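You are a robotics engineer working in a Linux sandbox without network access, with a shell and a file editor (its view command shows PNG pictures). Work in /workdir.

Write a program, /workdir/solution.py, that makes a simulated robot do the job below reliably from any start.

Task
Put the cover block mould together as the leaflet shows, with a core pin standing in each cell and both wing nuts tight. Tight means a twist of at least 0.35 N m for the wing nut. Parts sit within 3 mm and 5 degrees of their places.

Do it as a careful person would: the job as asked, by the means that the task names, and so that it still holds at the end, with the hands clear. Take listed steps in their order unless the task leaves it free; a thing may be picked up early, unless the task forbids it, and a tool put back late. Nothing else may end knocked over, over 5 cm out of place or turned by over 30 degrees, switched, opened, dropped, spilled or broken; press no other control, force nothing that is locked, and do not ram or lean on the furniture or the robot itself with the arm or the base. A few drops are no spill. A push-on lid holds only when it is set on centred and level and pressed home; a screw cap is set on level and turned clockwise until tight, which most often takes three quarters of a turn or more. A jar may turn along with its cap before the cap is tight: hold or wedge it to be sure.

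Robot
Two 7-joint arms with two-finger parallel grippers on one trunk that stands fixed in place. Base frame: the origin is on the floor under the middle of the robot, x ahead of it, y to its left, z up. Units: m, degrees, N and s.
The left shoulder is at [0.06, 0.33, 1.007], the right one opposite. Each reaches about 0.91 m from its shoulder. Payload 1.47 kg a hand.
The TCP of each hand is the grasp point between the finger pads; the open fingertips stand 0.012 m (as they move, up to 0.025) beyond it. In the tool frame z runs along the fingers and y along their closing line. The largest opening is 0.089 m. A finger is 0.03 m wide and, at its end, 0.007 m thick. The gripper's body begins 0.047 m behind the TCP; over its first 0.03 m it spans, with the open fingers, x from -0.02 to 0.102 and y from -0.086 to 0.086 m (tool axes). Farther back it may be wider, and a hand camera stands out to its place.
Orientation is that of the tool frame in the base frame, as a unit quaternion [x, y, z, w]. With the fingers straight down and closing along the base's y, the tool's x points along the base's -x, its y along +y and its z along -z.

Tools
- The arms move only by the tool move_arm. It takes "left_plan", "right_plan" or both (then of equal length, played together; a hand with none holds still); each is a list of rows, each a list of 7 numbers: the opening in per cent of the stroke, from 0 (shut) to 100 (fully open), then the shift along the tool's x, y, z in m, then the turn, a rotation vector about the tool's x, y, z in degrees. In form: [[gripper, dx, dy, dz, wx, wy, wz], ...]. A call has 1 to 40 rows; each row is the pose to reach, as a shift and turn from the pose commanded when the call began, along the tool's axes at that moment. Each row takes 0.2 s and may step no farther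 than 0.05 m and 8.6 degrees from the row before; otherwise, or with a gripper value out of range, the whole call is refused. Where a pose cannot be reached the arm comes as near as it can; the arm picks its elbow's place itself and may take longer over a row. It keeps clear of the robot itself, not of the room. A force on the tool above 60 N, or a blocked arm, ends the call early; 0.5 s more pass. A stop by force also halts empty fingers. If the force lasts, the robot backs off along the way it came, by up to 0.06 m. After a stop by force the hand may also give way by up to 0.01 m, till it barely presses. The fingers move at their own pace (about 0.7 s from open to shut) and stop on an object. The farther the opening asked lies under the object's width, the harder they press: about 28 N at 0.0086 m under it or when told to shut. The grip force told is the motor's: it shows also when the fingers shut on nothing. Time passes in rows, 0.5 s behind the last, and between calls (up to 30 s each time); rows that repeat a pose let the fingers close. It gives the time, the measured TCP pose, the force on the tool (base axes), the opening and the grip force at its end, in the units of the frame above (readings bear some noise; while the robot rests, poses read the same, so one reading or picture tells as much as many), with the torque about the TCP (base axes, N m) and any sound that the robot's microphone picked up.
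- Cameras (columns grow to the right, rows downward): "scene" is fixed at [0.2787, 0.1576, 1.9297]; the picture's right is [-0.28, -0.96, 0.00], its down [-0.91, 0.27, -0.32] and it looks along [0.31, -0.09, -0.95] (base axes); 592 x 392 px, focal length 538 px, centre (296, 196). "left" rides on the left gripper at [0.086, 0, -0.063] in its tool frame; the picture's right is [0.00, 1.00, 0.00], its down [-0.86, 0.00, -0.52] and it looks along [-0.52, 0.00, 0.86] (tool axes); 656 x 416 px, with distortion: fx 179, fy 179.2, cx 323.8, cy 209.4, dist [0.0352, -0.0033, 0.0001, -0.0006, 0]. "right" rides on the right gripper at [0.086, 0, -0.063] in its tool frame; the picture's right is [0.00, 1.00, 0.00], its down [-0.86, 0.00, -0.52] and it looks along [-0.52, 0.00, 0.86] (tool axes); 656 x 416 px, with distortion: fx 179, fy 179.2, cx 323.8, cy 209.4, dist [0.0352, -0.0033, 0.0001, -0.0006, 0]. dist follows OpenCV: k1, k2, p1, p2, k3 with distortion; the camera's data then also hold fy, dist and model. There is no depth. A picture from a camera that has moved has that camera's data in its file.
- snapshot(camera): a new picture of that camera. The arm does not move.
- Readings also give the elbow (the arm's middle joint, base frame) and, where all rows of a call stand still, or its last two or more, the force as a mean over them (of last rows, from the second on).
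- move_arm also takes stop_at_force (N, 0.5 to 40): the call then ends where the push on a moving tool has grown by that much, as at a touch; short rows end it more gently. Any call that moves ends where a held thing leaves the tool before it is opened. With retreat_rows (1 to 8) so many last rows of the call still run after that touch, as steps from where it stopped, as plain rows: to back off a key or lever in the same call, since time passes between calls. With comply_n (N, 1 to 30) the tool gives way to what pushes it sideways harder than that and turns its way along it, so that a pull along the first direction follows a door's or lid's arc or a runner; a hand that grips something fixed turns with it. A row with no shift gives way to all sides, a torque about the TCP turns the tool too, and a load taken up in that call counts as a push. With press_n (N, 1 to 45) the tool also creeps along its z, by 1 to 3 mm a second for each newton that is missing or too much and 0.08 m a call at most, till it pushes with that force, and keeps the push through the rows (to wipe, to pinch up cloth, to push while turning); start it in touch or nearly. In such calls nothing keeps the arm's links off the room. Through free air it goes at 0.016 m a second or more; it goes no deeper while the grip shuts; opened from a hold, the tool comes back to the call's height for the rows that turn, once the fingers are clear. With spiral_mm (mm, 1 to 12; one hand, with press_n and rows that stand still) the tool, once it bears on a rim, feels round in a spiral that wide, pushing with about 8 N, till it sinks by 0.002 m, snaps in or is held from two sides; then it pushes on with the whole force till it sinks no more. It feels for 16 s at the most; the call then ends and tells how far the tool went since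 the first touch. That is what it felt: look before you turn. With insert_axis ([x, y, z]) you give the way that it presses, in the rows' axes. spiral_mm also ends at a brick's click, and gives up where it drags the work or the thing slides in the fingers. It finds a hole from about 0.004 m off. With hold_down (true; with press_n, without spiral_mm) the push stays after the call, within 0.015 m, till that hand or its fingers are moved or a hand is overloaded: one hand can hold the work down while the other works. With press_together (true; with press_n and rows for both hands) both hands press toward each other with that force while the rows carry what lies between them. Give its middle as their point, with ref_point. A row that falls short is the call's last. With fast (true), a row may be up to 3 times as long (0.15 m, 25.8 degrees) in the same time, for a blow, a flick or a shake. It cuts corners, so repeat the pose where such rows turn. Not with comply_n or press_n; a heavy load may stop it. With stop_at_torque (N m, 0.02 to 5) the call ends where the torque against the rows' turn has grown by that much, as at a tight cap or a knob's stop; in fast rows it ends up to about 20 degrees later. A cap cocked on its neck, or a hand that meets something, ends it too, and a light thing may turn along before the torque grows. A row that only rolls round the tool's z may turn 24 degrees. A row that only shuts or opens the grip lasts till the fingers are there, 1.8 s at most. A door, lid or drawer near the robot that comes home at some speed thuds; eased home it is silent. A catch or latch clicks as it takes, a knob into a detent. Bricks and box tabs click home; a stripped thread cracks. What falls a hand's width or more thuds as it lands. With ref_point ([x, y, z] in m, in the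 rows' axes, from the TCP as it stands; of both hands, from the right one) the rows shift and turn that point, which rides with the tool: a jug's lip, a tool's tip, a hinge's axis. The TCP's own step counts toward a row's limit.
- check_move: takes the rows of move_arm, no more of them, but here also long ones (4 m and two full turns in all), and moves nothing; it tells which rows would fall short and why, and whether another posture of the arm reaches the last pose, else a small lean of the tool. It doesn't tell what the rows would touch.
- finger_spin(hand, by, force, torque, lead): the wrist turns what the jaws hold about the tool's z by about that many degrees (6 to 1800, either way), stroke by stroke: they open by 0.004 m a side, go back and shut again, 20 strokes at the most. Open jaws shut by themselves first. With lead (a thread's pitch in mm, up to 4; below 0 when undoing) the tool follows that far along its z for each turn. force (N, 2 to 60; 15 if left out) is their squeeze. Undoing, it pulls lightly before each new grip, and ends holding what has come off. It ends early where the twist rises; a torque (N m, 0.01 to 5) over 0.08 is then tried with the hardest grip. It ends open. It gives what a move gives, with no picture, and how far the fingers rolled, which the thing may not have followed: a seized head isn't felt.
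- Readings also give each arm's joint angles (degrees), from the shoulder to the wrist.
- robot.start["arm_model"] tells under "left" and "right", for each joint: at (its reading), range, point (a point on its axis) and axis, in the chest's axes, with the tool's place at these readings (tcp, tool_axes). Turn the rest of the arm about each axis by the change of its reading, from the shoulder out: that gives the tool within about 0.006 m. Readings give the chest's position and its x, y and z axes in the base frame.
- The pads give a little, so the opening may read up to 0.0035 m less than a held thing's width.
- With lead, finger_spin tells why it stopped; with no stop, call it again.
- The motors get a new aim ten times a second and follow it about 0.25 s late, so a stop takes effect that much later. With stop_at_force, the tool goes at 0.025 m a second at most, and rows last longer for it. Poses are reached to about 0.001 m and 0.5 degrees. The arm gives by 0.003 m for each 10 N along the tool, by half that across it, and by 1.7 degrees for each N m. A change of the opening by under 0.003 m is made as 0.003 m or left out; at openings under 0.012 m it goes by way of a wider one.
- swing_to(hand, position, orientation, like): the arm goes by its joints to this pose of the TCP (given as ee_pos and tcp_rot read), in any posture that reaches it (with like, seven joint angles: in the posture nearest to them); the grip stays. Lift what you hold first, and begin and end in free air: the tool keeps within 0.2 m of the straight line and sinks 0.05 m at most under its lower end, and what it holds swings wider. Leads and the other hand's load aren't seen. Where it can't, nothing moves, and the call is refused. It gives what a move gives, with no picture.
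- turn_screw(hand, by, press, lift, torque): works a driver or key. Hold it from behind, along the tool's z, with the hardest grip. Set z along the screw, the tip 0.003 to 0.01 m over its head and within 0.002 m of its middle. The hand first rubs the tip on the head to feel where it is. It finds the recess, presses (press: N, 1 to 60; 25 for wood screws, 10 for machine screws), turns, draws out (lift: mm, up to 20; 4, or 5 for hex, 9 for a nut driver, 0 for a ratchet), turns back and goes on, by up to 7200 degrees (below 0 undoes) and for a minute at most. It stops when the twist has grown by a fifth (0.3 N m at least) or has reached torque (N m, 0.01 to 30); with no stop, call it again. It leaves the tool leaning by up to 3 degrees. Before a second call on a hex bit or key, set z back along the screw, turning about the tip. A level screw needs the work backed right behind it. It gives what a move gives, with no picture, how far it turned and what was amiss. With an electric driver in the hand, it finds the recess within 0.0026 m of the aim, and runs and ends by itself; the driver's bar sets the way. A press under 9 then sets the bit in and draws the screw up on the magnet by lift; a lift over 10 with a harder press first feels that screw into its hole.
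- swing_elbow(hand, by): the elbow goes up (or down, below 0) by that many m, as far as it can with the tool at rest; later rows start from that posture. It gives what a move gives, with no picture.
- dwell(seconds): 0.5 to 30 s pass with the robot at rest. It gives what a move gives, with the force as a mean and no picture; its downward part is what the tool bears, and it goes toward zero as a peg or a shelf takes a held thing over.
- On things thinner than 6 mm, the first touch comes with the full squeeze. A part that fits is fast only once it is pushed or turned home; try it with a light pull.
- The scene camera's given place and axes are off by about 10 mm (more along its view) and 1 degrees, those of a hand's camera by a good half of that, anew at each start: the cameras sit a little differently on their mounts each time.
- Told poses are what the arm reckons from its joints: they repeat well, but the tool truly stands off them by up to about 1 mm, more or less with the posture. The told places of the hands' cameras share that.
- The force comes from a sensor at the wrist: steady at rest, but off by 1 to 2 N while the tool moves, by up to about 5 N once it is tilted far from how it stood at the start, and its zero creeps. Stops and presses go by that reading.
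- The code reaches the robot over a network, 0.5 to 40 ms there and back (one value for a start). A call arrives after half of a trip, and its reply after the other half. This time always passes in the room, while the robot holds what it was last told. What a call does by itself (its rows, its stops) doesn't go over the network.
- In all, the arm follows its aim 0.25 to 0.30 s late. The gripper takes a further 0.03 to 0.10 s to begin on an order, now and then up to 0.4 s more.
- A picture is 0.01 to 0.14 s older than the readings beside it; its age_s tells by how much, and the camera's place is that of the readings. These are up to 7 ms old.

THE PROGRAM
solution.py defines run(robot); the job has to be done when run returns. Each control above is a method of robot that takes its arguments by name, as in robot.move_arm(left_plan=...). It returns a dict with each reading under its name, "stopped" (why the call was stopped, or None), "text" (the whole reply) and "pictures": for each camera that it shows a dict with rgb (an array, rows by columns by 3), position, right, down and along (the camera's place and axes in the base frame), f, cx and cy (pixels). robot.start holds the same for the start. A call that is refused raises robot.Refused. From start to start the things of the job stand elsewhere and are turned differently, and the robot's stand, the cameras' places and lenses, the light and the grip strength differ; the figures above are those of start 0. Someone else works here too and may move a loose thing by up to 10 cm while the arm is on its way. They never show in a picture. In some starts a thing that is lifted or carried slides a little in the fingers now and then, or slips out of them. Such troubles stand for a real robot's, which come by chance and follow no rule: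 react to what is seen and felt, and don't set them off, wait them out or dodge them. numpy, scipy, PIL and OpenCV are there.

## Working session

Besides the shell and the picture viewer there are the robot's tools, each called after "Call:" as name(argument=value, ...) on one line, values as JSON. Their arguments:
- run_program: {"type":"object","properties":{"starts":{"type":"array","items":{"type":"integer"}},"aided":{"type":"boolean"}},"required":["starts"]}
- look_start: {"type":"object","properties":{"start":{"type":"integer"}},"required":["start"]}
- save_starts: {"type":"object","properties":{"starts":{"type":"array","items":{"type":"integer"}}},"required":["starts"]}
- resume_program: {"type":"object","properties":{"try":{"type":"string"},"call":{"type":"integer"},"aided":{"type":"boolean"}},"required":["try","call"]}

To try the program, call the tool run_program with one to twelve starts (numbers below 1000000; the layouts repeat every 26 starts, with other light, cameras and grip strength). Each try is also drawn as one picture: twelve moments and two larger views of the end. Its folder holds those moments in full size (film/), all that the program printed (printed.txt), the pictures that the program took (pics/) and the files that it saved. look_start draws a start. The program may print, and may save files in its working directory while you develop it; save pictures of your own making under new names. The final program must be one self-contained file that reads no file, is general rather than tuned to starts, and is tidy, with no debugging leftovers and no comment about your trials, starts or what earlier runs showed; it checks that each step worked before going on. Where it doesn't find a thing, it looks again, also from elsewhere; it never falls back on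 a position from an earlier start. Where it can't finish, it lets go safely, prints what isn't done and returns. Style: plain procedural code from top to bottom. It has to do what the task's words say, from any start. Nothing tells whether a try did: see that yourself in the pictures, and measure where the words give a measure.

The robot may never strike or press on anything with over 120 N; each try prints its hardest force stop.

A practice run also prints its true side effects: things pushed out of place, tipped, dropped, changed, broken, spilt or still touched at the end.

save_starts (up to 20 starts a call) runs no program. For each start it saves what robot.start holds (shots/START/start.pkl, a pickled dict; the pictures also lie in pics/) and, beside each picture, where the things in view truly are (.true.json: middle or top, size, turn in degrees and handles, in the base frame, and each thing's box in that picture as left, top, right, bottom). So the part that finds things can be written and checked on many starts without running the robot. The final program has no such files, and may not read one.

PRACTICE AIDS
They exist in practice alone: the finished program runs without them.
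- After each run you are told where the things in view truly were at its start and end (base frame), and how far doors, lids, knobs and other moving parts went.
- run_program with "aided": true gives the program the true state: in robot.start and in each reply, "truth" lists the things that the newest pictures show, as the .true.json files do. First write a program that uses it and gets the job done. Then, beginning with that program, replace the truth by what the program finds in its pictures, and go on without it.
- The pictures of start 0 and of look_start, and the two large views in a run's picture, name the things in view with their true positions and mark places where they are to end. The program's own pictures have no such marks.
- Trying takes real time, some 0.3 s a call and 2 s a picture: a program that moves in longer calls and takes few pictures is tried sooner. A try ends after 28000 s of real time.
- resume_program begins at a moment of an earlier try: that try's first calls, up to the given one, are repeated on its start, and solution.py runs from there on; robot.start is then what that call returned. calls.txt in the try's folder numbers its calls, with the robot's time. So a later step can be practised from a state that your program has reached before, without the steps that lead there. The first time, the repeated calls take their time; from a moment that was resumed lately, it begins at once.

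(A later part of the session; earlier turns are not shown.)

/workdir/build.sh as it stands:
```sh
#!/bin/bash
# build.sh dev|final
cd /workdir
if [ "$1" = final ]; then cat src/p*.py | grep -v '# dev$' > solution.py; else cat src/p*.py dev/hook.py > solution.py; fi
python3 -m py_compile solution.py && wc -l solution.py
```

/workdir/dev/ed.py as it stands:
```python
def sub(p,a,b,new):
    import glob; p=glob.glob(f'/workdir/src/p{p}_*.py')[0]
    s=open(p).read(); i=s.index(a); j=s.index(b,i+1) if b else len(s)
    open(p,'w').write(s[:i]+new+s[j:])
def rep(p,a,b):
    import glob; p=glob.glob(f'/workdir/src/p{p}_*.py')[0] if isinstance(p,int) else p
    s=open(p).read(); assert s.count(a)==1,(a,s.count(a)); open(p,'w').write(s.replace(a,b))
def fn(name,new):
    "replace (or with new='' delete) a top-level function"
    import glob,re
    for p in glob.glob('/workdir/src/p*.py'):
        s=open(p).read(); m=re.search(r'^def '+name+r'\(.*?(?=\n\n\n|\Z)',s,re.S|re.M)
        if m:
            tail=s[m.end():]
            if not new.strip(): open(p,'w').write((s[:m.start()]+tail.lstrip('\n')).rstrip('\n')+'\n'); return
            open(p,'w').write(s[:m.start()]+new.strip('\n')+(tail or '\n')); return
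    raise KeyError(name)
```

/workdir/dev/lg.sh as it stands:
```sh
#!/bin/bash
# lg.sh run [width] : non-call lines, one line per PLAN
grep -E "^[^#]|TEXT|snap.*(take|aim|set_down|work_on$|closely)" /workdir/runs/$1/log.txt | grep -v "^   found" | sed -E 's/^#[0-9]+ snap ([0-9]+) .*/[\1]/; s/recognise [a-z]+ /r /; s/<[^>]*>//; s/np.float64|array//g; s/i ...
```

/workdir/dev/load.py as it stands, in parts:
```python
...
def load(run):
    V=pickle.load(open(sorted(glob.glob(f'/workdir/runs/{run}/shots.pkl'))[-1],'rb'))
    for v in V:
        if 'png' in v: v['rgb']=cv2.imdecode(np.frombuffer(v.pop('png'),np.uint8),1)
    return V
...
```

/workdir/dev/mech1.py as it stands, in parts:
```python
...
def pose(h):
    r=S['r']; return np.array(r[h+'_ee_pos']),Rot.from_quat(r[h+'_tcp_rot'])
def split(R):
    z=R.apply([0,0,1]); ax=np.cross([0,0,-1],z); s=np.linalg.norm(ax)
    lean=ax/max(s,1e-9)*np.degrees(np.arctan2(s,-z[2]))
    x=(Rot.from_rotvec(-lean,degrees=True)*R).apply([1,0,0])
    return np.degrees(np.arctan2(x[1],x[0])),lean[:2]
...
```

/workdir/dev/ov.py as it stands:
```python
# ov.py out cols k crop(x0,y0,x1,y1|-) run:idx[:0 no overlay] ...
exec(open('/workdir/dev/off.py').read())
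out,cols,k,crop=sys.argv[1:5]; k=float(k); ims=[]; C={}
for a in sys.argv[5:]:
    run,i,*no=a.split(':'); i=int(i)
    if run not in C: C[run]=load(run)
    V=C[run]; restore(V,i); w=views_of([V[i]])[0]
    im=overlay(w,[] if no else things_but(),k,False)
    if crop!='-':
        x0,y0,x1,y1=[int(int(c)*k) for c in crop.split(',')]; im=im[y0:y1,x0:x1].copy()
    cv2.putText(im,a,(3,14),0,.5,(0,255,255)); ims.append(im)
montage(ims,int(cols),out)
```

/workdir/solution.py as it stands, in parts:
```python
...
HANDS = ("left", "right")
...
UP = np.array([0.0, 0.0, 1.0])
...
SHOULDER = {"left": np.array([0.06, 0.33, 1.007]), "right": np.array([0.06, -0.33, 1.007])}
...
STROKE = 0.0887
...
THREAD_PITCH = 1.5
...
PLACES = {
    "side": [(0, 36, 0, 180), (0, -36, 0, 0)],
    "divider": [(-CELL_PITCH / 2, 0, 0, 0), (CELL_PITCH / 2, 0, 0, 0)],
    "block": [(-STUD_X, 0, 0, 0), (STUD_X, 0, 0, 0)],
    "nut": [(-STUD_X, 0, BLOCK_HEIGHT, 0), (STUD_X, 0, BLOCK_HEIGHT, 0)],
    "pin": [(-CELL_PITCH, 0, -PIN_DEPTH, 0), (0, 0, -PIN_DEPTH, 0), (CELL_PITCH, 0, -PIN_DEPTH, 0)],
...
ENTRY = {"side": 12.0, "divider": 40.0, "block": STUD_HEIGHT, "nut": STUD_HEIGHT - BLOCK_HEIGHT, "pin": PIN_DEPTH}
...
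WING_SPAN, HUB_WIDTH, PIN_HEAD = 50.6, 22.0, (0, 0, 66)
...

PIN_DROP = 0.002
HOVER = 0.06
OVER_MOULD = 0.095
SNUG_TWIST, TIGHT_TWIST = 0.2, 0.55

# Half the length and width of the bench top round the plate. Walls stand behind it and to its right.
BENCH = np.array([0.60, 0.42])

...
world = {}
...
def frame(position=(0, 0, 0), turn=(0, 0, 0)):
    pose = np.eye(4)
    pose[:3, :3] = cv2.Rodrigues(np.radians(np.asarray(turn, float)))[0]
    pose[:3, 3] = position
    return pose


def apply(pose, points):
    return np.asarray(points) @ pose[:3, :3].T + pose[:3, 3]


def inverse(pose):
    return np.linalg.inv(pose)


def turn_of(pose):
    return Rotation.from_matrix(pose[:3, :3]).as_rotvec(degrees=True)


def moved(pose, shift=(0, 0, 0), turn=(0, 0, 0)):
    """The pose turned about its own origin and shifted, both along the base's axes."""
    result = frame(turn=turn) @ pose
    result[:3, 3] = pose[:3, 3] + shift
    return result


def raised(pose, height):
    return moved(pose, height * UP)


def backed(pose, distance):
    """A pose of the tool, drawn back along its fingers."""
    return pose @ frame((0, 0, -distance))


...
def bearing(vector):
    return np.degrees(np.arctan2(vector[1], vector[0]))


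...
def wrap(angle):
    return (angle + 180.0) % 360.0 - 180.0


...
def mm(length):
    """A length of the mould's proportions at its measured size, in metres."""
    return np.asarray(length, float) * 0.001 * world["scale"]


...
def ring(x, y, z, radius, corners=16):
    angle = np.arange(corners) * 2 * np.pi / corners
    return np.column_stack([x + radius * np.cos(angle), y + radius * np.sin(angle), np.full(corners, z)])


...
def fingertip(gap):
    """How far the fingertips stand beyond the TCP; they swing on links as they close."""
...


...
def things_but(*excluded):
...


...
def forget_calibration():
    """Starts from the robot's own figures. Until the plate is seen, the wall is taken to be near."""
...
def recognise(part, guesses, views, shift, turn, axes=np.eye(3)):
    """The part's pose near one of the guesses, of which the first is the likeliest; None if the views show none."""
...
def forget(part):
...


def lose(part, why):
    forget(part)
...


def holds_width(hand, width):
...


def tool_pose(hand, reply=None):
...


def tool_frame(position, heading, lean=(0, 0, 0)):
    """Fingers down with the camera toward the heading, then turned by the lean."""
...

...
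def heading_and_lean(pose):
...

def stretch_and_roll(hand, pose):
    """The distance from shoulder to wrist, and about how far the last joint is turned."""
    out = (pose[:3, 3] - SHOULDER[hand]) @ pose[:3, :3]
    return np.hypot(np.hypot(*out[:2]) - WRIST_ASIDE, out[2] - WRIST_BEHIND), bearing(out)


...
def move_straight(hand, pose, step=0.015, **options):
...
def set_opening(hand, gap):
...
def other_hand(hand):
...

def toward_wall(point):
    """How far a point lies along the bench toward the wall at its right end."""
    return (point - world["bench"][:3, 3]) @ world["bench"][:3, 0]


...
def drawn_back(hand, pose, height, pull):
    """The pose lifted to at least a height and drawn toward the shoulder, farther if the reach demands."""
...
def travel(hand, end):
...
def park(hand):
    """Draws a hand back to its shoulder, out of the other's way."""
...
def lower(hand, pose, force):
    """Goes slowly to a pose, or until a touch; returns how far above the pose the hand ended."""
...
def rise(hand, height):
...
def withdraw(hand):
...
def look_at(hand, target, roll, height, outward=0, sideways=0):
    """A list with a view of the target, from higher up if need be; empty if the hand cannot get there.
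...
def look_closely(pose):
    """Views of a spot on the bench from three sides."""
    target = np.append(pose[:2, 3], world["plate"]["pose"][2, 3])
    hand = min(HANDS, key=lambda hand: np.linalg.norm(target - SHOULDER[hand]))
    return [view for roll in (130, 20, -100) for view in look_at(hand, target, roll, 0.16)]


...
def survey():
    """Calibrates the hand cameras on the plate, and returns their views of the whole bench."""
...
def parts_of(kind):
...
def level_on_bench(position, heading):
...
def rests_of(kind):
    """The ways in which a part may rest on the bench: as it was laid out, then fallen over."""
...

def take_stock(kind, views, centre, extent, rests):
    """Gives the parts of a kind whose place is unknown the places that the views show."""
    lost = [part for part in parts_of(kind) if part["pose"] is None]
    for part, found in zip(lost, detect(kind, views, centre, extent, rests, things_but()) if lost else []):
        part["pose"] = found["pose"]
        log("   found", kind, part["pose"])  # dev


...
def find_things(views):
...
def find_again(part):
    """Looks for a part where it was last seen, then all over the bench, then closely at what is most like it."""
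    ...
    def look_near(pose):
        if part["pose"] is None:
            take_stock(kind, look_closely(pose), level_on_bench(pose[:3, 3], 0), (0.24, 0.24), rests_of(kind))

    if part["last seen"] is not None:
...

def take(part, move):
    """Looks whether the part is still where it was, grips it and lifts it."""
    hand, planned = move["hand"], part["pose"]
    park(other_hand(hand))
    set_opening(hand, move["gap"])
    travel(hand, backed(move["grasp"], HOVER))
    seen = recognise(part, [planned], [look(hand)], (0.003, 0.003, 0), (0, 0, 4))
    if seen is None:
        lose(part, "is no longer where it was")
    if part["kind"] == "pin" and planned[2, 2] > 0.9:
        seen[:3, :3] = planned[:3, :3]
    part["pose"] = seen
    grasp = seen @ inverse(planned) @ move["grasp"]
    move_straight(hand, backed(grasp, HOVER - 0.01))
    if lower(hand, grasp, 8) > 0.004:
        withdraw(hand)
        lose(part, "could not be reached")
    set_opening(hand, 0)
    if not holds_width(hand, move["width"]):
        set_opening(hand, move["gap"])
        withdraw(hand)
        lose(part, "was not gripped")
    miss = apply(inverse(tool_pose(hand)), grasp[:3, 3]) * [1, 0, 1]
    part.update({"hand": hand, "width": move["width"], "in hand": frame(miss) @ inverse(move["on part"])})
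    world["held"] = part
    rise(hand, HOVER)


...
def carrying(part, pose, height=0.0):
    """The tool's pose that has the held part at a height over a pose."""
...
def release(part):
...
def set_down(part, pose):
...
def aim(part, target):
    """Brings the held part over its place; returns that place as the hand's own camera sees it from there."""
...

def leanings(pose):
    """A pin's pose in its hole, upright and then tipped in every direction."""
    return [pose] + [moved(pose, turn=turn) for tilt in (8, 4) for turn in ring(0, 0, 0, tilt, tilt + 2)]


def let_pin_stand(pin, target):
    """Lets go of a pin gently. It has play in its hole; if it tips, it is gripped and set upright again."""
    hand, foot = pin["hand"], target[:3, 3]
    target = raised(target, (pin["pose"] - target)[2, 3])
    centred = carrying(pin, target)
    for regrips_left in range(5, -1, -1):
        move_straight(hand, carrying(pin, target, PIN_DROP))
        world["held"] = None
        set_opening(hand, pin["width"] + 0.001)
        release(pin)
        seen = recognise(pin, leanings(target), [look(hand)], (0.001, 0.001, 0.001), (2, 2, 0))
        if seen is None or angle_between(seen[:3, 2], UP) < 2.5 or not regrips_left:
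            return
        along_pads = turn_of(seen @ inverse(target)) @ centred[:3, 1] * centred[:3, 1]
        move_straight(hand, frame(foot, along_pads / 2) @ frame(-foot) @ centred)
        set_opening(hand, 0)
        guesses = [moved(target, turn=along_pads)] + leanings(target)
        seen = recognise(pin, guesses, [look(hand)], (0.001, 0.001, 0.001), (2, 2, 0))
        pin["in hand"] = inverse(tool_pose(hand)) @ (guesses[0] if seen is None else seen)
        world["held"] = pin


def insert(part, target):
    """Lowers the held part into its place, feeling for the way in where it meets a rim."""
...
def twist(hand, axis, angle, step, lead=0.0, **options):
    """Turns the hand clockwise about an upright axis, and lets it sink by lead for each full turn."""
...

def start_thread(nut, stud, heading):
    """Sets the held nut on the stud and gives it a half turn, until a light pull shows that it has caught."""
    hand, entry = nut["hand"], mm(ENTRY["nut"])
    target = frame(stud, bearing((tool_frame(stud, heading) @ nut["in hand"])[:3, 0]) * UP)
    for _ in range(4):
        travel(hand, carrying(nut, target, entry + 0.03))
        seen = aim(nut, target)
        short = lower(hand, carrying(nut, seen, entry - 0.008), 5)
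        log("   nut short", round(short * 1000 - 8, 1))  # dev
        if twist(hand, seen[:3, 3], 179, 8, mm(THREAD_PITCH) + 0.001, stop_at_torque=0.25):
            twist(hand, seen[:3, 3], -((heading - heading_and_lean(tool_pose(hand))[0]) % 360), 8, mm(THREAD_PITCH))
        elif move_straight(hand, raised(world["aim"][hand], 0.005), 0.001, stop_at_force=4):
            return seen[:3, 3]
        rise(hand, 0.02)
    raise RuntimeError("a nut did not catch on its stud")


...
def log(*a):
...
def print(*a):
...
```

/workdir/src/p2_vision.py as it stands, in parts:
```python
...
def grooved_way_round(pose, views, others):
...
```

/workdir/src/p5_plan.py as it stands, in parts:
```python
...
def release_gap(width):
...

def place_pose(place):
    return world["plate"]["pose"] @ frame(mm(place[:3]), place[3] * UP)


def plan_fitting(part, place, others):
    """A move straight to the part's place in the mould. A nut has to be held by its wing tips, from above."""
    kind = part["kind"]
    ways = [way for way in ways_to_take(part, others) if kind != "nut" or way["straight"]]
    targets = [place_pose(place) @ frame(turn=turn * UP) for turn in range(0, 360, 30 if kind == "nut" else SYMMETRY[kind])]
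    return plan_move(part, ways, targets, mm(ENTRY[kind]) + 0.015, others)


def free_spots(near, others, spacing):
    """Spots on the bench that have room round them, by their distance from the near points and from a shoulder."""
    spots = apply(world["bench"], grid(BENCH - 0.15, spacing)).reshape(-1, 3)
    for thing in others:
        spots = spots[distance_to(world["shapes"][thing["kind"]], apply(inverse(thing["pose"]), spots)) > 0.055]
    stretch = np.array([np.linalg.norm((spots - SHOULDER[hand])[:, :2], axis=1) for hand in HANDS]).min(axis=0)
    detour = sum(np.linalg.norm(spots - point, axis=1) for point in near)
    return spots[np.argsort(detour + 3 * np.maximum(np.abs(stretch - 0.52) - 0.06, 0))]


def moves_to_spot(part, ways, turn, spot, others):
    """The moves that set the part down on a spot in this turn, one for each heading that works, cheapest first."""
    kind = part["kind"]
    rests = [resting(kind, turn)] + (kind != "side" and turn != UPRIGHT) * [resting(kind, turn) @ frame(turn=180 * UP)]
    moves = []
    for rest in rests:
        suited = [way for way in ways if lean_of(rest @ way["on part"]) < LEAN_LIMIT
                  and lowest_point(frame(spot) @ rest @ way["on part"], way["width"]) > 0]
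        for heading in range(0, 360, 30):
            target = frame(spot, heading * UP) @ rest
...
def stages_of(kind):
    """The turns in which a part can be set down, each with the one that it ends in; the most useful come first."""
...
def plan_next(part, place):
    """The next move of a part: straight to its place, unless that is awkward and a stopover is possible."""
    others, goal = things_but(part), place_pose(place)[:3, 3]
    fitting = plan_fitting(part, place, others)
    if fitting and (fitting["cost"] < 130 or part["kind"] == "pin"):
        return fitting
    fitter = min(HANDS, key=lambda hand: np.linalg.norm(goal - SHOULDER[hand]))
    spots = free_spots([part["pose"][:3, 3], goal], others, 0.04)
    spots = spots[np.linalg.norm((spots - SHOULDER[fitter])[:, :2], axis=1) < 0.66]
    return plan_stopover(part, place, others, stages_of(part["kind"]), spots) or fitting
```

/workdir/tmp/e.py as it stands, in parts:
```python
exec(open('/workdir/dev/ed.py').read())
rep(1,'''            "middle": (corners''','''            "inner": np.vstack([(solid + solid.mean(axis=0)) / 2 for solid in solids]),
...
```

View /workdir/start0/pics/000_scene.png

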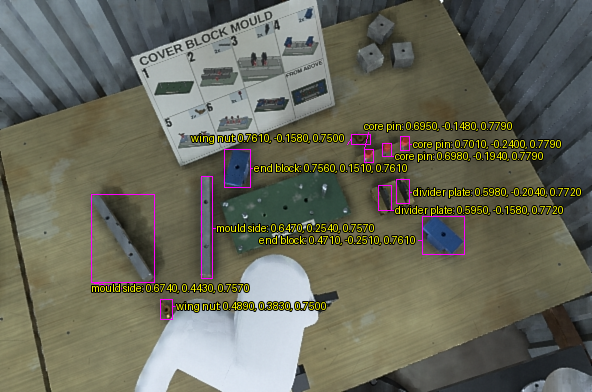

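```bash
cd /workdir && cp -r src tmp/src_mid && cat > tmp/e5.py <<'EOF'
exec(open('/workdir/dev/ed.py').read())
rep(1,'PIN_DROP = 0.002\n','')
rep(6,'move_straight(hand, carrying(pin, target, PIN_DROP))','move_straight(hand, carrying(pin, target))')
rep(6,'''    world["held"] = part
    rise(hand, HOVER)''','''    world["held"] = part
    rise(hand, max(HOVER, mm(ENTRY[part["kind"]]) + 0.005))''')
fn('leanings','')
rep(4,'''def take_stock(''','''def place_pose(place):
    return world["plate"]["pose"] @ frame(mm(place[:3]), place[3] * UP)


def open_places(kind):
    return [place for place in PLACES[kind] if place not in [part["place"] for part in parts_of(kind)]]


def leanings(pose):
    """A pin's pose in its hole, upright and then tipped in every direction."""
    return [pose] + [moved(pose, turn=turn) for tilt in (8, 4) for turn in ring(0, 0, 0, tilt, tilt + 2)]


def seen_at(part, place, views):
    """The part's pose if the views show it in or over a place of the mould, else None."""
    kind, home = part["kind"], place_pose(place)
    if kind == "pin":
        return recognise(part, leanings(home), views, (0.001, 0.001, 0.002), (2, 2, 0))
    guesses = [moved(home, mm(height) * UP, heading * UP) for height in range(0, round(ENTRY[kind]) + 1, 6)
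               for heading in (range(0, 180, 20) if kind == "nut" else [0])]
    return recognise(part, guesses, views, (0.002, 0.002, 0.003), (2, 2, 4))


def sits_at(kind, pose, place):
    """Whether a pose is within the leaflet's tolerance of a place."""
    off, middle = inverse(place_pose(place)) @ pose, world["shapes"][kind]["middle"]
    log("   sits", ((apply(off, middle) - middle) * 1000).round(1), turn_of(off).round(1))  # dev
    return np.linalg.norm(apply(off, middle) - middle) < 0.003 and np.linalg.norm(turn_of(off)) < 4.5


def take_stock(''')
s=open('/workdir/src/p5_plan.py').read()
a=s.index('def place_pose'); b=s.index('def plan_fitting'); open('/workdir/src/p5_plan.py','w').write(s[:a]+s[b:])
sub(6,'def start_thread(',None,'''def start_thread(nut, place):
    """Sets the held nut on its stud and gives it a half turn, until a light pull shows that it has caught."""
    hand, entry, stud = nut["hand"], mm(ENTRY["nut"]), place_pose(place)[:3, 3]
    heading = bearing(stud - SHOULDER[hand]) + TWIST_ROLL
    target = frame(stud, bearing((tool_frame(stud, heading) @ nut["in hand"])[:3, 0]) * UP)
    for _ in range(4):
        travel(hand, carrying(nut, target, entry + 0.03))
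        seen = aim(nut, target)
        axis = seen[:3, 3]
        lower(hand, carrying(nut, seen, entry - 0.008), 5)
        log("   nut short", round((nut["pose"][2, 3] - seen[2, 3] - entry) * 1000, 1))  # dev
        if twist(hand, axis, 180, 8, mm(THREAD_PITCH) + 0.001, stop_at_torque=0.25):
            twist(hand, axis, -abs(wrap(heading - heading_of(hand))), 8, mm(THREAD_PITCH))
        elif move_straight(hand, raised(world["aim"][hand], 0.005), 0.001, stop_at_force=4):
            release(nut)
            nut["pose"] = frame(axis + entry * UP, (heading_of(hand) + 90) * UP)
            return
        rise(hand, 0.02)
    raise RuntimeError("a nut did not catch on its stud")


def wind_on(hand, axis, angle, snug):
    """Turns the gripped nut on, in small steps once it is snug; returns the twist that it then takes."""
    end, twists = heading_of(hand) - angle, [0.0, 0.0, 0.0]
    if snug or twist(hand, axis, angle, 12, mm(THREAD_PITCH), stop_at_torque=SNUG_TWIST):
        for _ in range(round((wrap(heading_of(hand) - end - 90) + 90) / 3)):
            twist(hand, axis, 3, 3)
            twists.append(world["reply"][hand + "_moment"][2])
            if np.median(twists[-3:]) >= TIGHT_TWIST:
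                break
        log("   twists", np.round(twists[3:], 2))  # dev
    return np.median(twists[-3:])


def tighten(nut, place, hand):
    """Winds a nut down its stud until it is tight. It is held by its hub, where the pads' edges drive the wings."""
    seat, wide = place_pose(place)[2, 3], release_gap(mm(WING_SPAN))
    axis, to_go = np.append(nut["pose"][:2, 3], seat), nut["pose"][2, 3] - seat
    end = bearing(axis - SHOULDER[hand]) - TWIST_ROLL
    angle, torque = (bearing(nut["pose"][:3, 0]) - end - 15) % 180 + 15, 0.0
    for _ in range(24):
        hub = tool_frame(axis + (max(to_go + mm(0.6), mm(4)) + fingertip(mm(HUB_WIDTH))) * UP, end + angle)
        if np.linalg.norm((tool_pose(hand) - hub)[:3, 3]) > 0.03:
            approach(hand, hub, wide)
        twist(hand, axis, wrap(heading_of(hand) - end - 90) + 90 - angle, 22.5)
        move_straight(hand, hub)
        set_opening(hand, 0)
        on_stud = holds_width(hand, mm(HUB_WIDTH))
        if on_stud:
            torque = wind_on(hand, axis, angle, torque > SNUG_TWIST)
        set_opening(hand, wide)
        to_go, angle = to_go - mm(THREAD_PITCH) * angle / 360, 180
        if not on_stud or torque >= TIGHT_TWIST:
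            break
    log("   to go", to_go)  # dev
    nut["pose"] = frame(axis, (heading_of(hand) + 20) * UP)
    rise(hand, HOVER)
    if torque < TIGHT_TWIST or to_go > 0.007:
        lose(nut, "did not come tight on its block")


def put_away(part):
    """Sets the held part down on a free spot, in whichever way its grip allows."""
    others = things_but(part)
    way = {"hand": part["hand"], "on part": inverse(part["in hand"]), "width": part["width"], "cost": 0, "taking": 0}
    for (turn, _), spot in product(stages_of(part["kind"]), free_spots([part["pose"][:3, 3]], others, 0.06)[:25]):
        for move in moves_to_spot(part, [way], turn, spot, others)[:1]:
            set_down(part, move["target"])
            forget(part)
            return


def let_down(part):
    """Lowers the held part onto whatever is under it, and lets go."""
    lower(part["hand"], raised(world["aim"][part["hand"]], -0.3), 5)
    release(part)
    forget(part)
    withdraw(part["hand"])


def lift_clear(hand):
    if tool_pose(hand)[2, 3] < world["bench"][2, 3] + 0.13:
        move_straight(hand, drawn_back(hand, raised(tool_pose(hand), HOVER), 0, 0), 0.004, stop_at_force=20)


# ---------------------------------------------------------------- the job

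def attempt(action, *arguments):
    """Runs an action and tells whether it went through."""
    try:
        action(*arguments)
        return True
    except (RuntimeError, world["robot"].Refused) as setback:
        print("Setback:", setback)
        return False


def recover():
    """Gets the hands up and empty after a setback."""
    for hand in HANDS:
        attempt(lift_clear, hand)
    for action in (put_away, put_away, let_down, let_down, release):
        if world["held"]:
            attempt(action, world["held"])


def work_on(kind):
    """Fits one loose part of a kind, or else moves it to where it can be fitted from."""
    for part in parts_of(kind):
        if part["pose"] is None:
            find_again(part)
    loose, places = [part for part in parts_of(kind) if part["place"] is None], open_places(kind)
    distances = np.array([[np.linalg.norm((place_pose(place) - part["pose"])[:2, 3]) for part in loose]
                          for place in places])
    pairs = zip(*linear_sum_assignment(distances ** 2 - (distances < 0.03)))
    row, column = min(pairs, key=lambda pair: min(distances[pair], 0.09))
    part, place = loose[column], places[row]
    if kind == "nut" and distances[row, column] < 0.004 and part["pose"][2, 2] > 0.98:
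        tighten(part, place, nearest_hand(part["pose"][:3, 3]))
    elif not sits_at(kind, part["pose"], place):
        move = plan_next(part, place)
        if not move:
            lose(part, "lies where it cannot be gripped")
        log("PLAN", kind, place, move["hand"], round(move["cost"]), round(move["gap"], 3), heading_and_lean(move["grasp"])[1].round(), "stays" in move and ("STOPOVER", move["stays"], move["target"][:3, 3].round(3)))  # dev
        take(part, move)
        if "stays" in move:
            set_down(part, move["target"])
            if not move["stays"]:
                forget(part)
            return
        if kind == "nut":
            start_thread(part, place)
            tighten(part, place, move["hand"])
        else:
            insert(part, move["target"])
    part["place"] = place


def inspect(kind):
    """Looks whether the fitted parts of a kind sit in their places; those that do not count as lost."""
    views = look_closely(world["plate"]["pose"])
    for part in parts_of(kind):
        seen = seen_at(part, part["place"], views)
        if seen is None or not sits_at(kind, seen, part["place"]):
            print(f"Setback: a {kind} does not sit in its place")
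            forget(part)


def fit_all(kind):
    for _ in range(len(PLACES[kind]) + SPARE_TRIES):
        if not attempt(work_on, kind):
            recover()
        if not open_places(kind) and kind != "nut":
            attempt(inspect, kind)
        if not open_places(kind):
            return
    raise RuntimeError(f"the {kind}s could not all be fitted")


def assemble():
    find_things(survey())
    for kind in PLACES:
        fit_all(kind)


def run(robot):
    plate = {"kind": "plate", "pose": None}
    world.update(robot=robot, reply=robot.start, held=None, plate=plate, things=[plate])
    forget_calibration()
    world.update(opening=dict.fromkeys(HANDS, STROKE), aim={hand: tool_pose(hand) for hand in HANDS})
    attempt(assemble)
    for hand in HANDS:
        attempt(park, hand)
    undone = [f"{len(open_places(kind))} x {kind}" for kind in PLACES if open_places(kind)]
    print("Not fitted: " + ", ".join(undone) if undone else "The mould is put together.")
''')
rep(6,'''def take(part, move):
    """Looks whether the part is still where it was, grips it and lifts it."""
    hand, planned = move["hand"], part["pose"]
    park(other_hand(hand))
    set_opening(hand, move["gap"])
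    travel(hand, backed(move["grasp"], HOVER))
''','''def approach(hand, grasp, gap):
    park(other_hand(hand))
    set_opening(hand, gap)
    travel(hand, backed(grasp, HOVER))


def take(part, move):
    """Looks whether the part is still where it was, grips it and lifts it."""
    hand, planned = move["hand"], part["pose"]
    approach(hand, move["grasp"], move["gap"])
''')
rep(1,'SNUG_TWIST, TIGHT_TWIST = 0.2, 0.55\n','SNUG_TWIST, TIGHT_TWIST = 0.2, 0.55\nTWIST_ROLL = 135.0\nSPARE_TRIES = 8\n')
rep(3,'''def stretch_and_roll(''','''def heading_of(hand):
    return heading_and_lean(world["aim"][hand])[0]


def stretch_and_roll(''')
rep(3,'''def toward_wall(''','''def nearest_hand(point):
    return min(HANDS, key=lambda hand: np.linalg.norm(point - SHOULDER[hand]))


def toward_wall(''')
rep(4,'''    hand = min(HANDS, key=lambda hand: np.linalg.norm(target - SHOULDER[hand]))
    return [view for roll in (130, 20, -100) for view in look_at(hand, target, roll, 0.16)]''',
'''    return [view for roll in (130, 20, -100) for view in look_at(nearest_hand(target), target, roll, 0.16)]''')
rep(5,'''    fitter = min(HANDS, key=lambda hand: np.linalg.norm(goal - SHOULDER[hand]))
''','')
rep(5,'SHOULDER[fitter]','SHOULDER[nearest_hand(goal)]')
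rep(4,'''        if part["pose"] is None:
            take_stock(kind, look_closely(pose), level_on_bench(pose[:3, 3], 0), (0.24, 0.24), rests_of(kind))
''','''        views = look_closely(pose) if part["pose"] is None else []
        for place in open_places(kind):
            if views and part["pose"] is None and np.linalg.norm((place_pose(place) - pose)[:2, 3]) < 0.03:
                part["pose"] = seen_at(part, place, views)
        if views:
            take_stock(kind, views, level_on_bench(pose[:3, 3], 0), (0.24, 0.24), rests_of(kind))
''')
EOF
python3 tmp/e5.py && ./build.sh dev && python3 -m pyflakes solution.py 2>&1 | head; cat dev/load.py; cat tmp/t27.py | head -40
```

```text
1646 solution.py
python3.13: No module named pyflakes
import pickle,cv2,numpy as np,glob
def load(run):
    V=pickle.load(open(sorted(glob.glob(f'/workdir/runs/{run}/shots.pkl'))[-1],'rb'))
    for v in V:
        if 'png' in v: v['rgb']=cv2.imdecode(np.frombuffer(v.pop('png'),np.uint8),1)
    return V
def montage(ims,cols,out):
    H=max(i.shape[0] for i in ims);W=max(i.shape[1] for i in ims)
    ims=[cv2.copyMakeBorder(i,0,H-i.shape[0],0,W-i.shape[1],0) for i in ims]
    while len(ims)%cols: ims.append(ims[0]*0)
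    cv2.imwrite(out,np.vstack([np.hstack(ims[i:i+cols]) for i in range(0,len(ims),cols)]))
exec(open('/workdir/dev/off.py').read())
import json
V=load('017_start6'); restore(V,23); T=truth_things(V[:23])
L=[t for t in T if t['kind']=='leaflet'][0]; log(L['pose'],L['size'],parts_of('leaflet')[0]['pose'],np.linalg.norm(parts_of('leaflet')[0]['pose'][:3,0]))
for t in T:
    if t['kind']=='side': log(t['pose'],clearance(world['shapes']['side'],t['pose'],parts_of('leaflet')))
```

```bash
cd /workdir && cat > dev/lint.py <<'EOF'
import ast,builtins,glob,re
src=''.join(l for f in sorted(glob.glob('/workdir/src/p*.py')) for l in open(f) if not l.rstrip().endswith('# dev'))
t=ast.parse(src); top=set()
for n in t.body:
    if isinstance(n,ast.FunctionDef): 
        if n.name in top: print('dup',n.name)
        top.add(n.name)
    elif isinstance(n,(ast.Import,ast.ImportFrom)): top|={(a.asname or a.name) for a in n.names}
    else: top|={x.id for x in ast.walk(n) if isinstance(x,ast.Name) and isinstance(x.ctx,ast.Store)}
used=set()
for n in t.body:
    loc={x.id for x in ast.walk(n) if isinstance(x,ast.Name) and isinstance(x.ctx,ast.Store)}|{x.arg for x in ast.walk(n) if isinstance(x,ast.arg)}|{x.name for x in ast.walk(n) if isinstance(x,ast.FunctionDef) and x is not n}
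    ld={x.id for x in ast.walk(n) if isinstance(x,ast.Name) and isinstance(x.ctx,ast.Load)}
    if isinstance(n,ast.FunctionDef):
        for x in loc-ld-{'_'}: print('unused local',n.name,x)
        for x in loc&top:
            if any(isinstance(c,ast.Call) and isinstance(c.func,ast.Name) and c.func.id==x for c in ast.walk(n)): print('SHADOW CALL',n.name,x)
        used|=ld-loc
    else: used|=ld
    for x in ld-loc-top-set(dir(builtins)): print('UNDEFINED',getattr(n,'name',''),x)
print('unused top',top-used)
print('long lines',[i+1 for i,l in enumerate(src.split('\n')) if len(l)>120], 'total',src.count('\n'))
EOF
cat > tmp/e6.py <<'EOF'
exec(open('/workdir/dev/ed.py').read())
rep(6,'if twist(hand, axis, 180, 8,','if twist(hand, axis, HALF_TURN, 8,')
rep(6,'(bearing(nut["pose"][:3, 0]) - end - 15) % 180 + 15, 0.0','min((bearing(nut["pose"][:3, 0]) - end - 10) % 180 + 10, HALF_TURN), 0.0')
rep(6,'* angle / 360, 180','* angle / 360, HALF_TURN')
rep(1,'TWIST_ROLL = 135.0','TWIST_ROLL, HALF_TURN = 135.0, 179.0')
rep(4,'''    return recognise(part, guesses, views, (0.002, 0.002, 0.003), (2, 2, 4))''','''    seen = recognise(part, guesses, views, (0.002, 0.002, 0.003), (2, 2, 4))
    return grooved_way_round(seen, views, things_but(part)) if kind == "side" and seen is not None else seen''')
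EOF
python3 tmp/e6.py; python3 dev/lint.py; ./build.sh dev
```

```text
unused local aim support
UNDEFINED attempt setback
unused top {'run'}
long lines [642, 1116, 1220, 1352] total 1583
1647 solution.py
```

Call:
run_program(starts=[14,6], aided=true)

```text
start 14: the program ran to its end; ended at 749 s after 474 calls; force stops 0; side effects: none; picture: runs/024_start14/film.png
truly, at the start (base frame, m): mould side middle [0.609, 0.232, 0.752], turned 3.0 degrees; divider plate middle [0.608, -0.175, 0.768], turned -85.0 degrees; end block middle [0.717, 0.38, 0.757], turned -74.0 degrees; mould side middle [0.527, 0.321, 0.752], turned -13.0 degrees; divider plate middle [0.613, -0.226, 0.768], turned -85.0 degrees; end block middle [0.785, 0.011, 0.757], turned 40.0 degrees; core pin middle [0.707, -0.16, 0.777], turned -85.0 degrees; core pin middle [0.712, -0.211, 0.777], turned -85.0 degrees; core pin middle [0.716, -0.262, 0.777], turned -85.0 degrees; wing nut middle [0.727, 0.491, 0.744], turned -133.0 degrees; wing nut middle [0.655, -0.331, 0.744], turned 29.0 degrees
truly, at the end (base frame, m): mould side middle [0.684, 0.053, 0.768], turned 95.0 degrees; divider plate middle [0.645, 0.078, 0.779], turned -85.0 degrees; end block middle [0.638, 0.155, 0.774], turned -85.0 degrees; mould side middle [0.61, 0.046, 0.768], turned -85.0 degrees; divider plate middle [0.651, 0.021, 0.779], turned -85.0 degrees; end block middle [0.658, -0.055, 0.774], turned 95.0 degrees; core pin middle [0.642, 0.107, 0.775], turned 6.0 degrees; core pin middle [0.648, 0.049, 0.775], turned 19.0 degrees; core pin middle [0.653, -0.008, 0.775], turned -9.0 degrees; wing nut middle [0.638, 0.154, 0.812], turned -142.0 degrees; wing nut middle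 [0.657, -0.055, 0.812], turned 82.0 degrees
Setback: a nut is no longer where it was
The mould is put together.

start 6: the program ran to its end; ended at 2174 s after 1214 calls; force stops 0; side effects: none; picture: runs/024_start6/film.png
truly, at the start (base frame, m): mould side middle [0.802, 0.273, 0.761], turned -86.0 degrees; divider plate middle [0.576, -0.015, 0.777], turned -89.0 degrees; end block middle [0.44, 0.164, 0.766], turned 156.0 degrees; mould side middle [0.529, 0.437, 0.761], turned -153.0 degrees; divider plate middle [0.577, -0.066, 0.777], turned -89.0 degrees; end block middle [0.758, -0.004, 0.766], turned -12.0 degrees; core pin middle [0.676, -0.008, 0.785], turned -89.0 degrees; core pin middle [0.677, -0.058, 0.785], turned -89.0 degrees; core pin middle [0.678, -0.109, 0.785], turned -89.0 degrees; wing nut middle [0.709, 0.622, 0.753], turned -8.0 degrees; wing nut middle [0.727, -0.198, 0.753], turned -139.0 degrees
truly, at the end (base frame, m): mould side middle [0.802, 0.273, 0.761], turned -86.0 degrees; divider plate middle [0.576, -0.015, 0.777], turned -89.0 degrees; end block middle [0.44, 0.164, 0.766], turned 156.0 degrees; mould side middle [0.529, 0.437, 0.761], turned -153.0 degrees; divider plate middle [0.577, -0.066, 0.777], turned -89.0 degrees; end block middle [0.758, -0.004, 0.766], turned -12.0 degrees; core pin middle [0.676, -0.008, 0.785], turned -89.0 degrees; core pin middle [0.677, -0.058, 0.785], turned -89.0 degrees; core pin middle [0.678, -0.109, 0.785], turned -89.0 degrees; wing nut middle [0.709, 0.622, 0.753], turned -8.0 degrees; wing nut middle [0.727, -0.198, 0.753], turned -139.0 degrees
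Setback: a side was not found
Setback: a side lies where it cannot be gripped
Setback: a side lies where it cannot be gripped
Setback: a side lies where it cannot be gripped
Setback: a side lies where it cannot be gripped
Setback: a side was not found
Setback: a side lies where it cannot be gripped
Setback: a side was not found
Setback: a side lies where it cannot be gripped
Setback: a side lies where it cannot be gripped
Setback: the sides could not all be fitted
Not fitted: 2 x side, 2 x divider, 2 x block, 2 x nut, 3 x pin
```

```bash
cd /workdir && dev/lg.sh 024_start14 500; grep -E "found|PRINT|cpu|calib" runs/024_start6/log.txt | head -40; python3 dev/ov.py tmp/a.png 2 1.3 - 024_start6:23 024_start6:24 024_start6:25 024_start6:26
```

```text
calibrated .81 1.02 sits [185.3 58.8 -16.6] [-. -. -91.9] 
PLAN side (0, 36, 0, 180) left 60 .03 [-. -. 0] False [23] r 0 .97 .99 [24] r 0 .98 .88 ih [.2 .1 .1] [. .2 .1] plate .89 [-.1 .1 0] [. . -.05] short -.3 sits [-281.2 -58.2 -16.7] [. . 71.6] 
PLAN side (0, -36, 0, 0) left 21 .04 [-. . 0] False [25] r 0 .98 .99 [26] r 0 .97 .99 ih [.3 -.2 -.3] [-.1 -.1 -0] plate 1.0 [-.1 -.6 0] [. . .03] short -.1 [27] [28] [29] r 0 .92 .70 sits [.5 .3 .1] [-.2 . .1] r 0 .88 .56 sits [. -.6 -.2] [. -. .1] sits [248.4 -6. -1.5] [. . 180] 
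PLAN divider (-28.0, 0, 0, 0) right 40 .02 [1. -7. 0] False [30] r 0 .94 .74 [31] r 0 .44 .75 ih [-.4 -.2 -.2] [. -.2 -.1] plate .90 [. -.1 0] [. . -.01] short -.1 sits [242.3 -6. -1.5] [. . 180] 
PLAN divider (28.0, 0, 0, 0) right 23 .02 [-. -. 0] False [32] r 0 .83 .80 [33] r 0 .57 .64 ih [-.6 -.2 .3] [-. -.9 -.1] plate .91 [-. -.2 0] [. . .03] short -.1 [34] [35] [36] r 0 .74 .40 sits [.2 .4 -.3] [-.1 .3 0] r 0 .77 .37 sits [-.2 .6 .1] [.3 -. -.7] sits [-217.3 10.1 -16.4] [-. -. -169.2] 
PLAN block (-103.0, 0, 0, 0) left 24 .06 [-. -. 0] False [37] r 0 .93 1.0 [38] r 0 .96 .78 ih [-.8 -.2 .6] [-.1 . -0] plate .90 [.5 .4 0] [. . -.06] short -.5 sits [-54.3 133.3 -16.4] [. . 124.5] 
PLAN block (103.0, 0, 0, 0) left 101 .06 [-17. -14. 0] False [39] r 0 1.0 1.0 [40] r 0 .89 1.0 ih [-.6 -.1 .3] [-. .3 -0] plate .91 [.1 -.2 0] [. . -.02] short .0 [41] [42] [43] r 0 .95 1.0 sits [.2 .6 -.3] [-.1 -. -.2] r 0 .95 1.0 sits [-.9 .5 -.2] [.3 -.2 -.4] sits [-327.7 12.4 -66.8] [. . -48.5] 
PLAN nut (-103.0, 0, 49.6, 0) left 25 .07 [-. . 0] False [44] r 0 .95 .99 [45] r 0 .96 .99 ih [-.1 -.1 .7] [. .8 -0] plate .91 [. -.3 0] [. . -.09] nut short -4.4 twists [.26 .21 .22 .18 .17 .27] twists [.21 .18 .4 .6 .58] to go .004 sits [274.2 -27.4 -67] [. . -67.1] 
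PLAN nut (103.0, 0, 49.6, 0) right 25 .07 [-. . 0] False [46] r 0 .03 .0 
 PRINT Setback: a nut is no longer where it was [47] [48] [49] sits [27.1 -113.4 -67.1] [. . -68.2] 
PLAN nut (103.0, 0, 49.6, 0) right 23 .07 [-. . 0] False [50] r 0 .92 .99 [51] r 0 1.0 .94 ih [-.6 -.4 .6] [-. .7 0] plate 1.0 [-.5 -.5 0] [. . .07] nut short -4.8 twists [.24 .24 .21 .2 .26] twists [.37 .43 .46 .52 .55 .57] to go .004 sits [271.6 4.1 2.1] [-. -. -151.1] 
PLAN pin (-56.0, 0, -12.0, 0) right 93 .03 [1. -7. 0] False [52] r 0 .88 .9 [53] r 0 .93 .5 ih [-. . .5] [-. .3 -0] plate .97 [-.4 -.2 0] [. . -.01] short -.6 r 0 .91 .75 sits [265.3 4. 2] [-. -. -164.1] 
PLAN pin (0, 0, -12.0, 0) right 56 .03 [-. . 0] False [55] r 0 .8 .79 [56] r 0 .84 .5 ih [.2 .1 .8] [-. .7 -0] plate .94 [-.4 -.1 0] [. . .04] short -.6 r 0 .90 1.0 sits [259.2 4. 2] [-. -. -165.2] 
PLAN pin (56.0, 0, -12.0, 0) right 55 .03 [-. -. 0] False [58] r 0 .95 .82 [59] r 0 .94 .5 ih [.4 . .7] [-. 1.1 0] plate .96 [-.4 -. 0] [. . .11] short -.8 r 0 .78 1.0 r 11 1.0 1.0 [61] [62] [63] r 0 .97 .83 sits [-.4 .1 .2] [. -.1 -0] r 0 .98 .88 sits [.3 -. -.2] [.1 .2 -0] r 0 .89 .82 sits [-.1 .3 -.2] [.3 -.2 -0] 
 PRINT The mould is put together. cpu 38.447 

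calibrated 0.854 1.014 <0.6328 0.2060 0.7560 y-88.8 t0.0>
   found block <0.4405 0.1636 0.7388 y-23.7 t0.0>
   found block <0.7593 -0.0047 0.7396 y167.6 t0.0>
   found side <0.5300 0.4380 0.7397 y-152.6 t0.0>
   found nut <0.7105 0.6229 0.7401 y173.3 t0.0>
   found nut <0.7290 -0.1981 0.7396 y-138.6 t0.0>
   found pin <0.6772 -0.0081 0.7459 y121.1 t0.0>
   found pin <0.6794 -0.1094 0.7460 y106.6 t0.0>
   found pin <0.6782 -0.0584 0.7457 y121.0 t0.0>
   found divider <0.5785 -0.0659 0.7452 y91.3 t0.0>
   found divider <0.5773 -0.0152 0.7452 y91.3 t0.0>
PRINT Setback: a side was not found
   found side <1.2545 -0.0657 0.7509 y-2.9 t90.0>
PRINT Setback: a side lies where it cannot be gripped
   found side <1.2073 -0.0629 0.7509 y-3.0 t90.0>
PRINT Setback: a side lies where it cannot be gripped
   found side <1.1745 -0.0616 0.7509 y-2.8 t90.0>
PRINT Setback: a side lies where it cannot be gripped
   found side <1.2071 -0.0623 0.7509 y-2.9 t90.0>
PRINT Setback: a side lies where it cannot be gripped
PRINT Setback: a side was not found
   found side <1.2633 -0.0667 0.7509 y-2.9 t90.0>
PRINT Setback: a side lies where it cannot be gripped
PRINT Setback: a side was not found
   found side <1.2066 -0.0627 0.7509 y-2.9 t90.0>
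PRINT Setback: a side lies where it cannot be gripped
   found side <1.2544 -0.0655 0.7509 y-2.9 t90.0>
PRINT Setback: a side lies where it cannot be gripped
PRINT Setback: the sides could not all be fitted
PRINT Not fitted: 2 x side, 2 x divider, 2 x block, 2 x nut, 3 x pin
cpu 606.732
```

View /workdir/tmp/a.png

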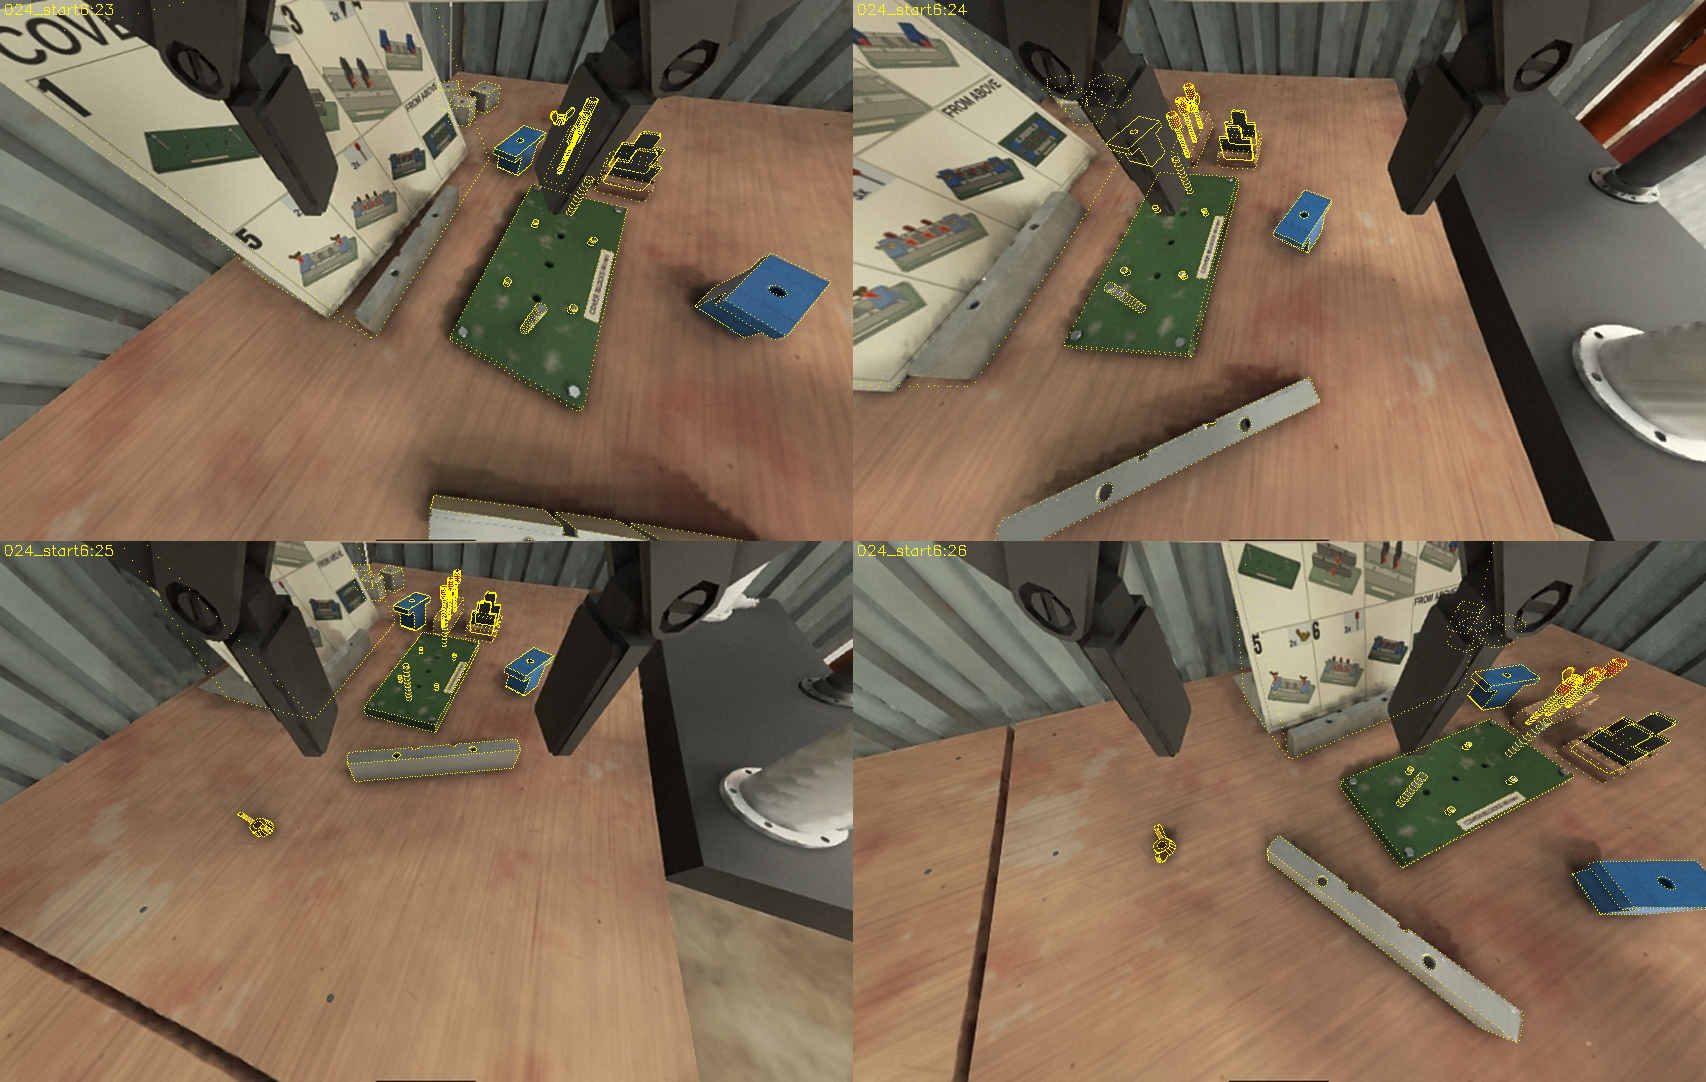

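```bash
cd /workdir && cat tmp/t21.py; ls runs/*/shots.pkl | wc -l; cat > tmp/t30.py <<'EOF'
exec(open('/workdir/dev/off.py').read())
import os
VERB=False
for r in sorted(glob.glob('/workdir/runs/0[12][0-9]_*/shots.pkl')):
    run=r.split('/')[-2]
    V=pickle.load(open(r,'rb'))
    sv=[i for i,v in enumerate(V) if 'survey' in v['tag'] and v['hand']!='scene']
    if not sv or sv[-1]+1>=len(V) or not V[sv[-1]+1].get('world'): continue
    w=pickle.loads(V[sv[-1]+1]['world'])
    L=[t for v in V for t in v['truth'] or [] if t['name']=='leaflet']
    l=[t for t in w['things'] if t['kind']=='leaflet']
    if L and l:
        p=l[0]['pose']; g=np.linalg.norm(p[:3,0])
        print(run,len(sv),'offset' in w,round(w['scale'],3),L[0]['size'],L[0]['centre'],L[0]['yaw'],'|',(p[:2,3]-L[0]['centre'][:2]).round(3),round(wrap(bearing(p[:3,0])-L[0]['yaw']),1),round(g*w['scale']*.42,3))
EOF
python3 tmp/t30.py
```

```text
exec(open('/workdir/dev/off.py').read())
def prep(r):
    n=int(r.split('start')[1]); s=pickle.load(open(f'shots/{n}/start.pkl','rb'))
    reset(); V=load(r); W=views_of(V); world['plate']=dict(kind='plate',pose=None); world['things']=[world['plate']]; world['reply']=s
    first=[make_view(p,k,s) for k,p in s['pictures'].items()]+[w for w in W if w['hand']=='scene'][:1]
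    find_plate(first)
    P=[w for w in W if w['tag'].endswith('survey') and w['hand']!='scene']; B=[w for w in W if w['tag'].endswith('survey/look_over_bench')]
    T=truth_things(V[:1]); z=[t for t in T if t['kind']=='side'][0]
    return W,P,B,z['pose'][2,3],z['size'][0]/.25
if __name__=='__main__':
  for r in sys.argv[1:]:
    W,P,B,z,s=prep(r); print(r,len(P),len(B),z,s)
    def show(n,sup): log(n,sup,world['scale'],world['plate']['pose'],round((world['bench'][2,3]-z)*1000,1),*[(world['mount'][h][:3,3]*1000).round(1) for h in HANDS],*[turn_of(world['mount'][h]).round(1) for h in HANDS])
    show('rough',0)
    O=[plate_outline(view) for view in P]
    show('slab',calibrate("slab", O, (40, 30, 20, 12, 8, 5, 3)))
    montage([cv2.resize(overlay(dict(w,rgb=np.uint8(w['rgb']*.8+o['contrast']*.5)),things_but(),1,False),None,fx=.66,fy=.66,interpolation=cv2.INTER_AREA) for w,o in zip(P,O)],3,'tmp/a.png')
    show('plate',calibrate("plate", P, (3, 3, 2, 1.5)))
    show('all',calibrate("plate", P+B, (2, 1.5)))
46
014_start25 22 False 1.037 [0.391, 0.179, 0.247] [0.827, -0.081, 0.863] -93.0 | [ 0.002 -0.001] -0.4 0.394
015_start0 22 False 0.926 [0.411, 0.189, 0.26] [0.934, 0.089, 0.868] -83.0 | [0.003 0.   ] 0.4 0.413
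015_start1 22 False 0.972 [0.391, 0.179, 0.247] [0.961, 0.043, 0.861] -87.0 | [ 0.004 -0.001] -0.4 0.394
016_start0 22 False 0.925 [0.411, 0.189, 0.26] [0.934, 0.089, 0.868] -83.0 | [0.003 0.001] 0.5 0.413
016_start2 22 False 0.934 [0.401, 0.184, 0.253] [0.937, -0.061, 0.876] -101.0 | [ 0.005 -0.   ] 0.1 0.405
016_start3 22 False 0.931 [0.391, 0.179, 0.247] [0.886, -0.006, 0.872] -87.0 | [0.003 0.001] -0.4 0.393
016_start4 22 False 1.062 [0.45, 0.206, 0.284] [0.973, 0.143, 0.879] -82.0 | [0.003 0.001] 0.0 0.45
016_start5 22 False 0.947 [0.398, 0.182, 0.251] [0.886, 0.204, 0.866] -80.0 | [0.005 0.002] -0.5 0.402
017_start10 22 False 1.075 [0.455, 0.208, 0.287] [0.988, 0.05, 0.874] -84.0 | [ 0.006 -0.001] -0.5 0.459
017_start11 22 False 0.984 [0.388, 0.178, 0.245] [0.877, 0.103, 0.854] -81.0 | [ 0.003 -0.   ] 0.3 0.39
017_start12 22 False 0.982 [0.416, 0.191, 0.263] [1.01, -0.057, 0.879] -100.0 | [ 0.003 -0.   ] -0.3 0.419
017_start13 22 False 1.04 [0.406, 0.186, 0.257] [0.996, 0.025, 0.866] -87.0 | [0.005 0.   ] -0.5 0.409
017_start6 22 False 1.013 [0.419, 0.192, 0.265] [0.949, 0.208, 0.873] -89.0 | [ 0.005 -0.001] -0.2 0.422
017_start7 22 False 0.991 [0.438, 0.201, 0.277] [0.987, 0.048, 0.887] -91.0 | [0.004 0.   ] 0.4 0.439
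017_start8 22 False 1.06 [0.415, 0.19, 0.262] [0.906, -0.001, 0.875] -87.0 | [ 0.003 -0.   ] -0.4 0.417
017_start9 22 False 0.974 [0.411, 0.189, 0.26] [0.918, -0.064, 0.879] -96.0 | [ 0.003 -0.   ] -0.4 0.412
024_start14 22 True 1.022 [0.393, 0.18, 0.248] [0.95, 0.034, 0.856] -88.0 | [0.003 0.002] -0.4 0.395
024_start6 22 True 1.014 [0.419, 0.192, 0.265] [0.949, 0.208, 0.873] -89.0 | [-0.057 -0.001] 2.9 0.413
```

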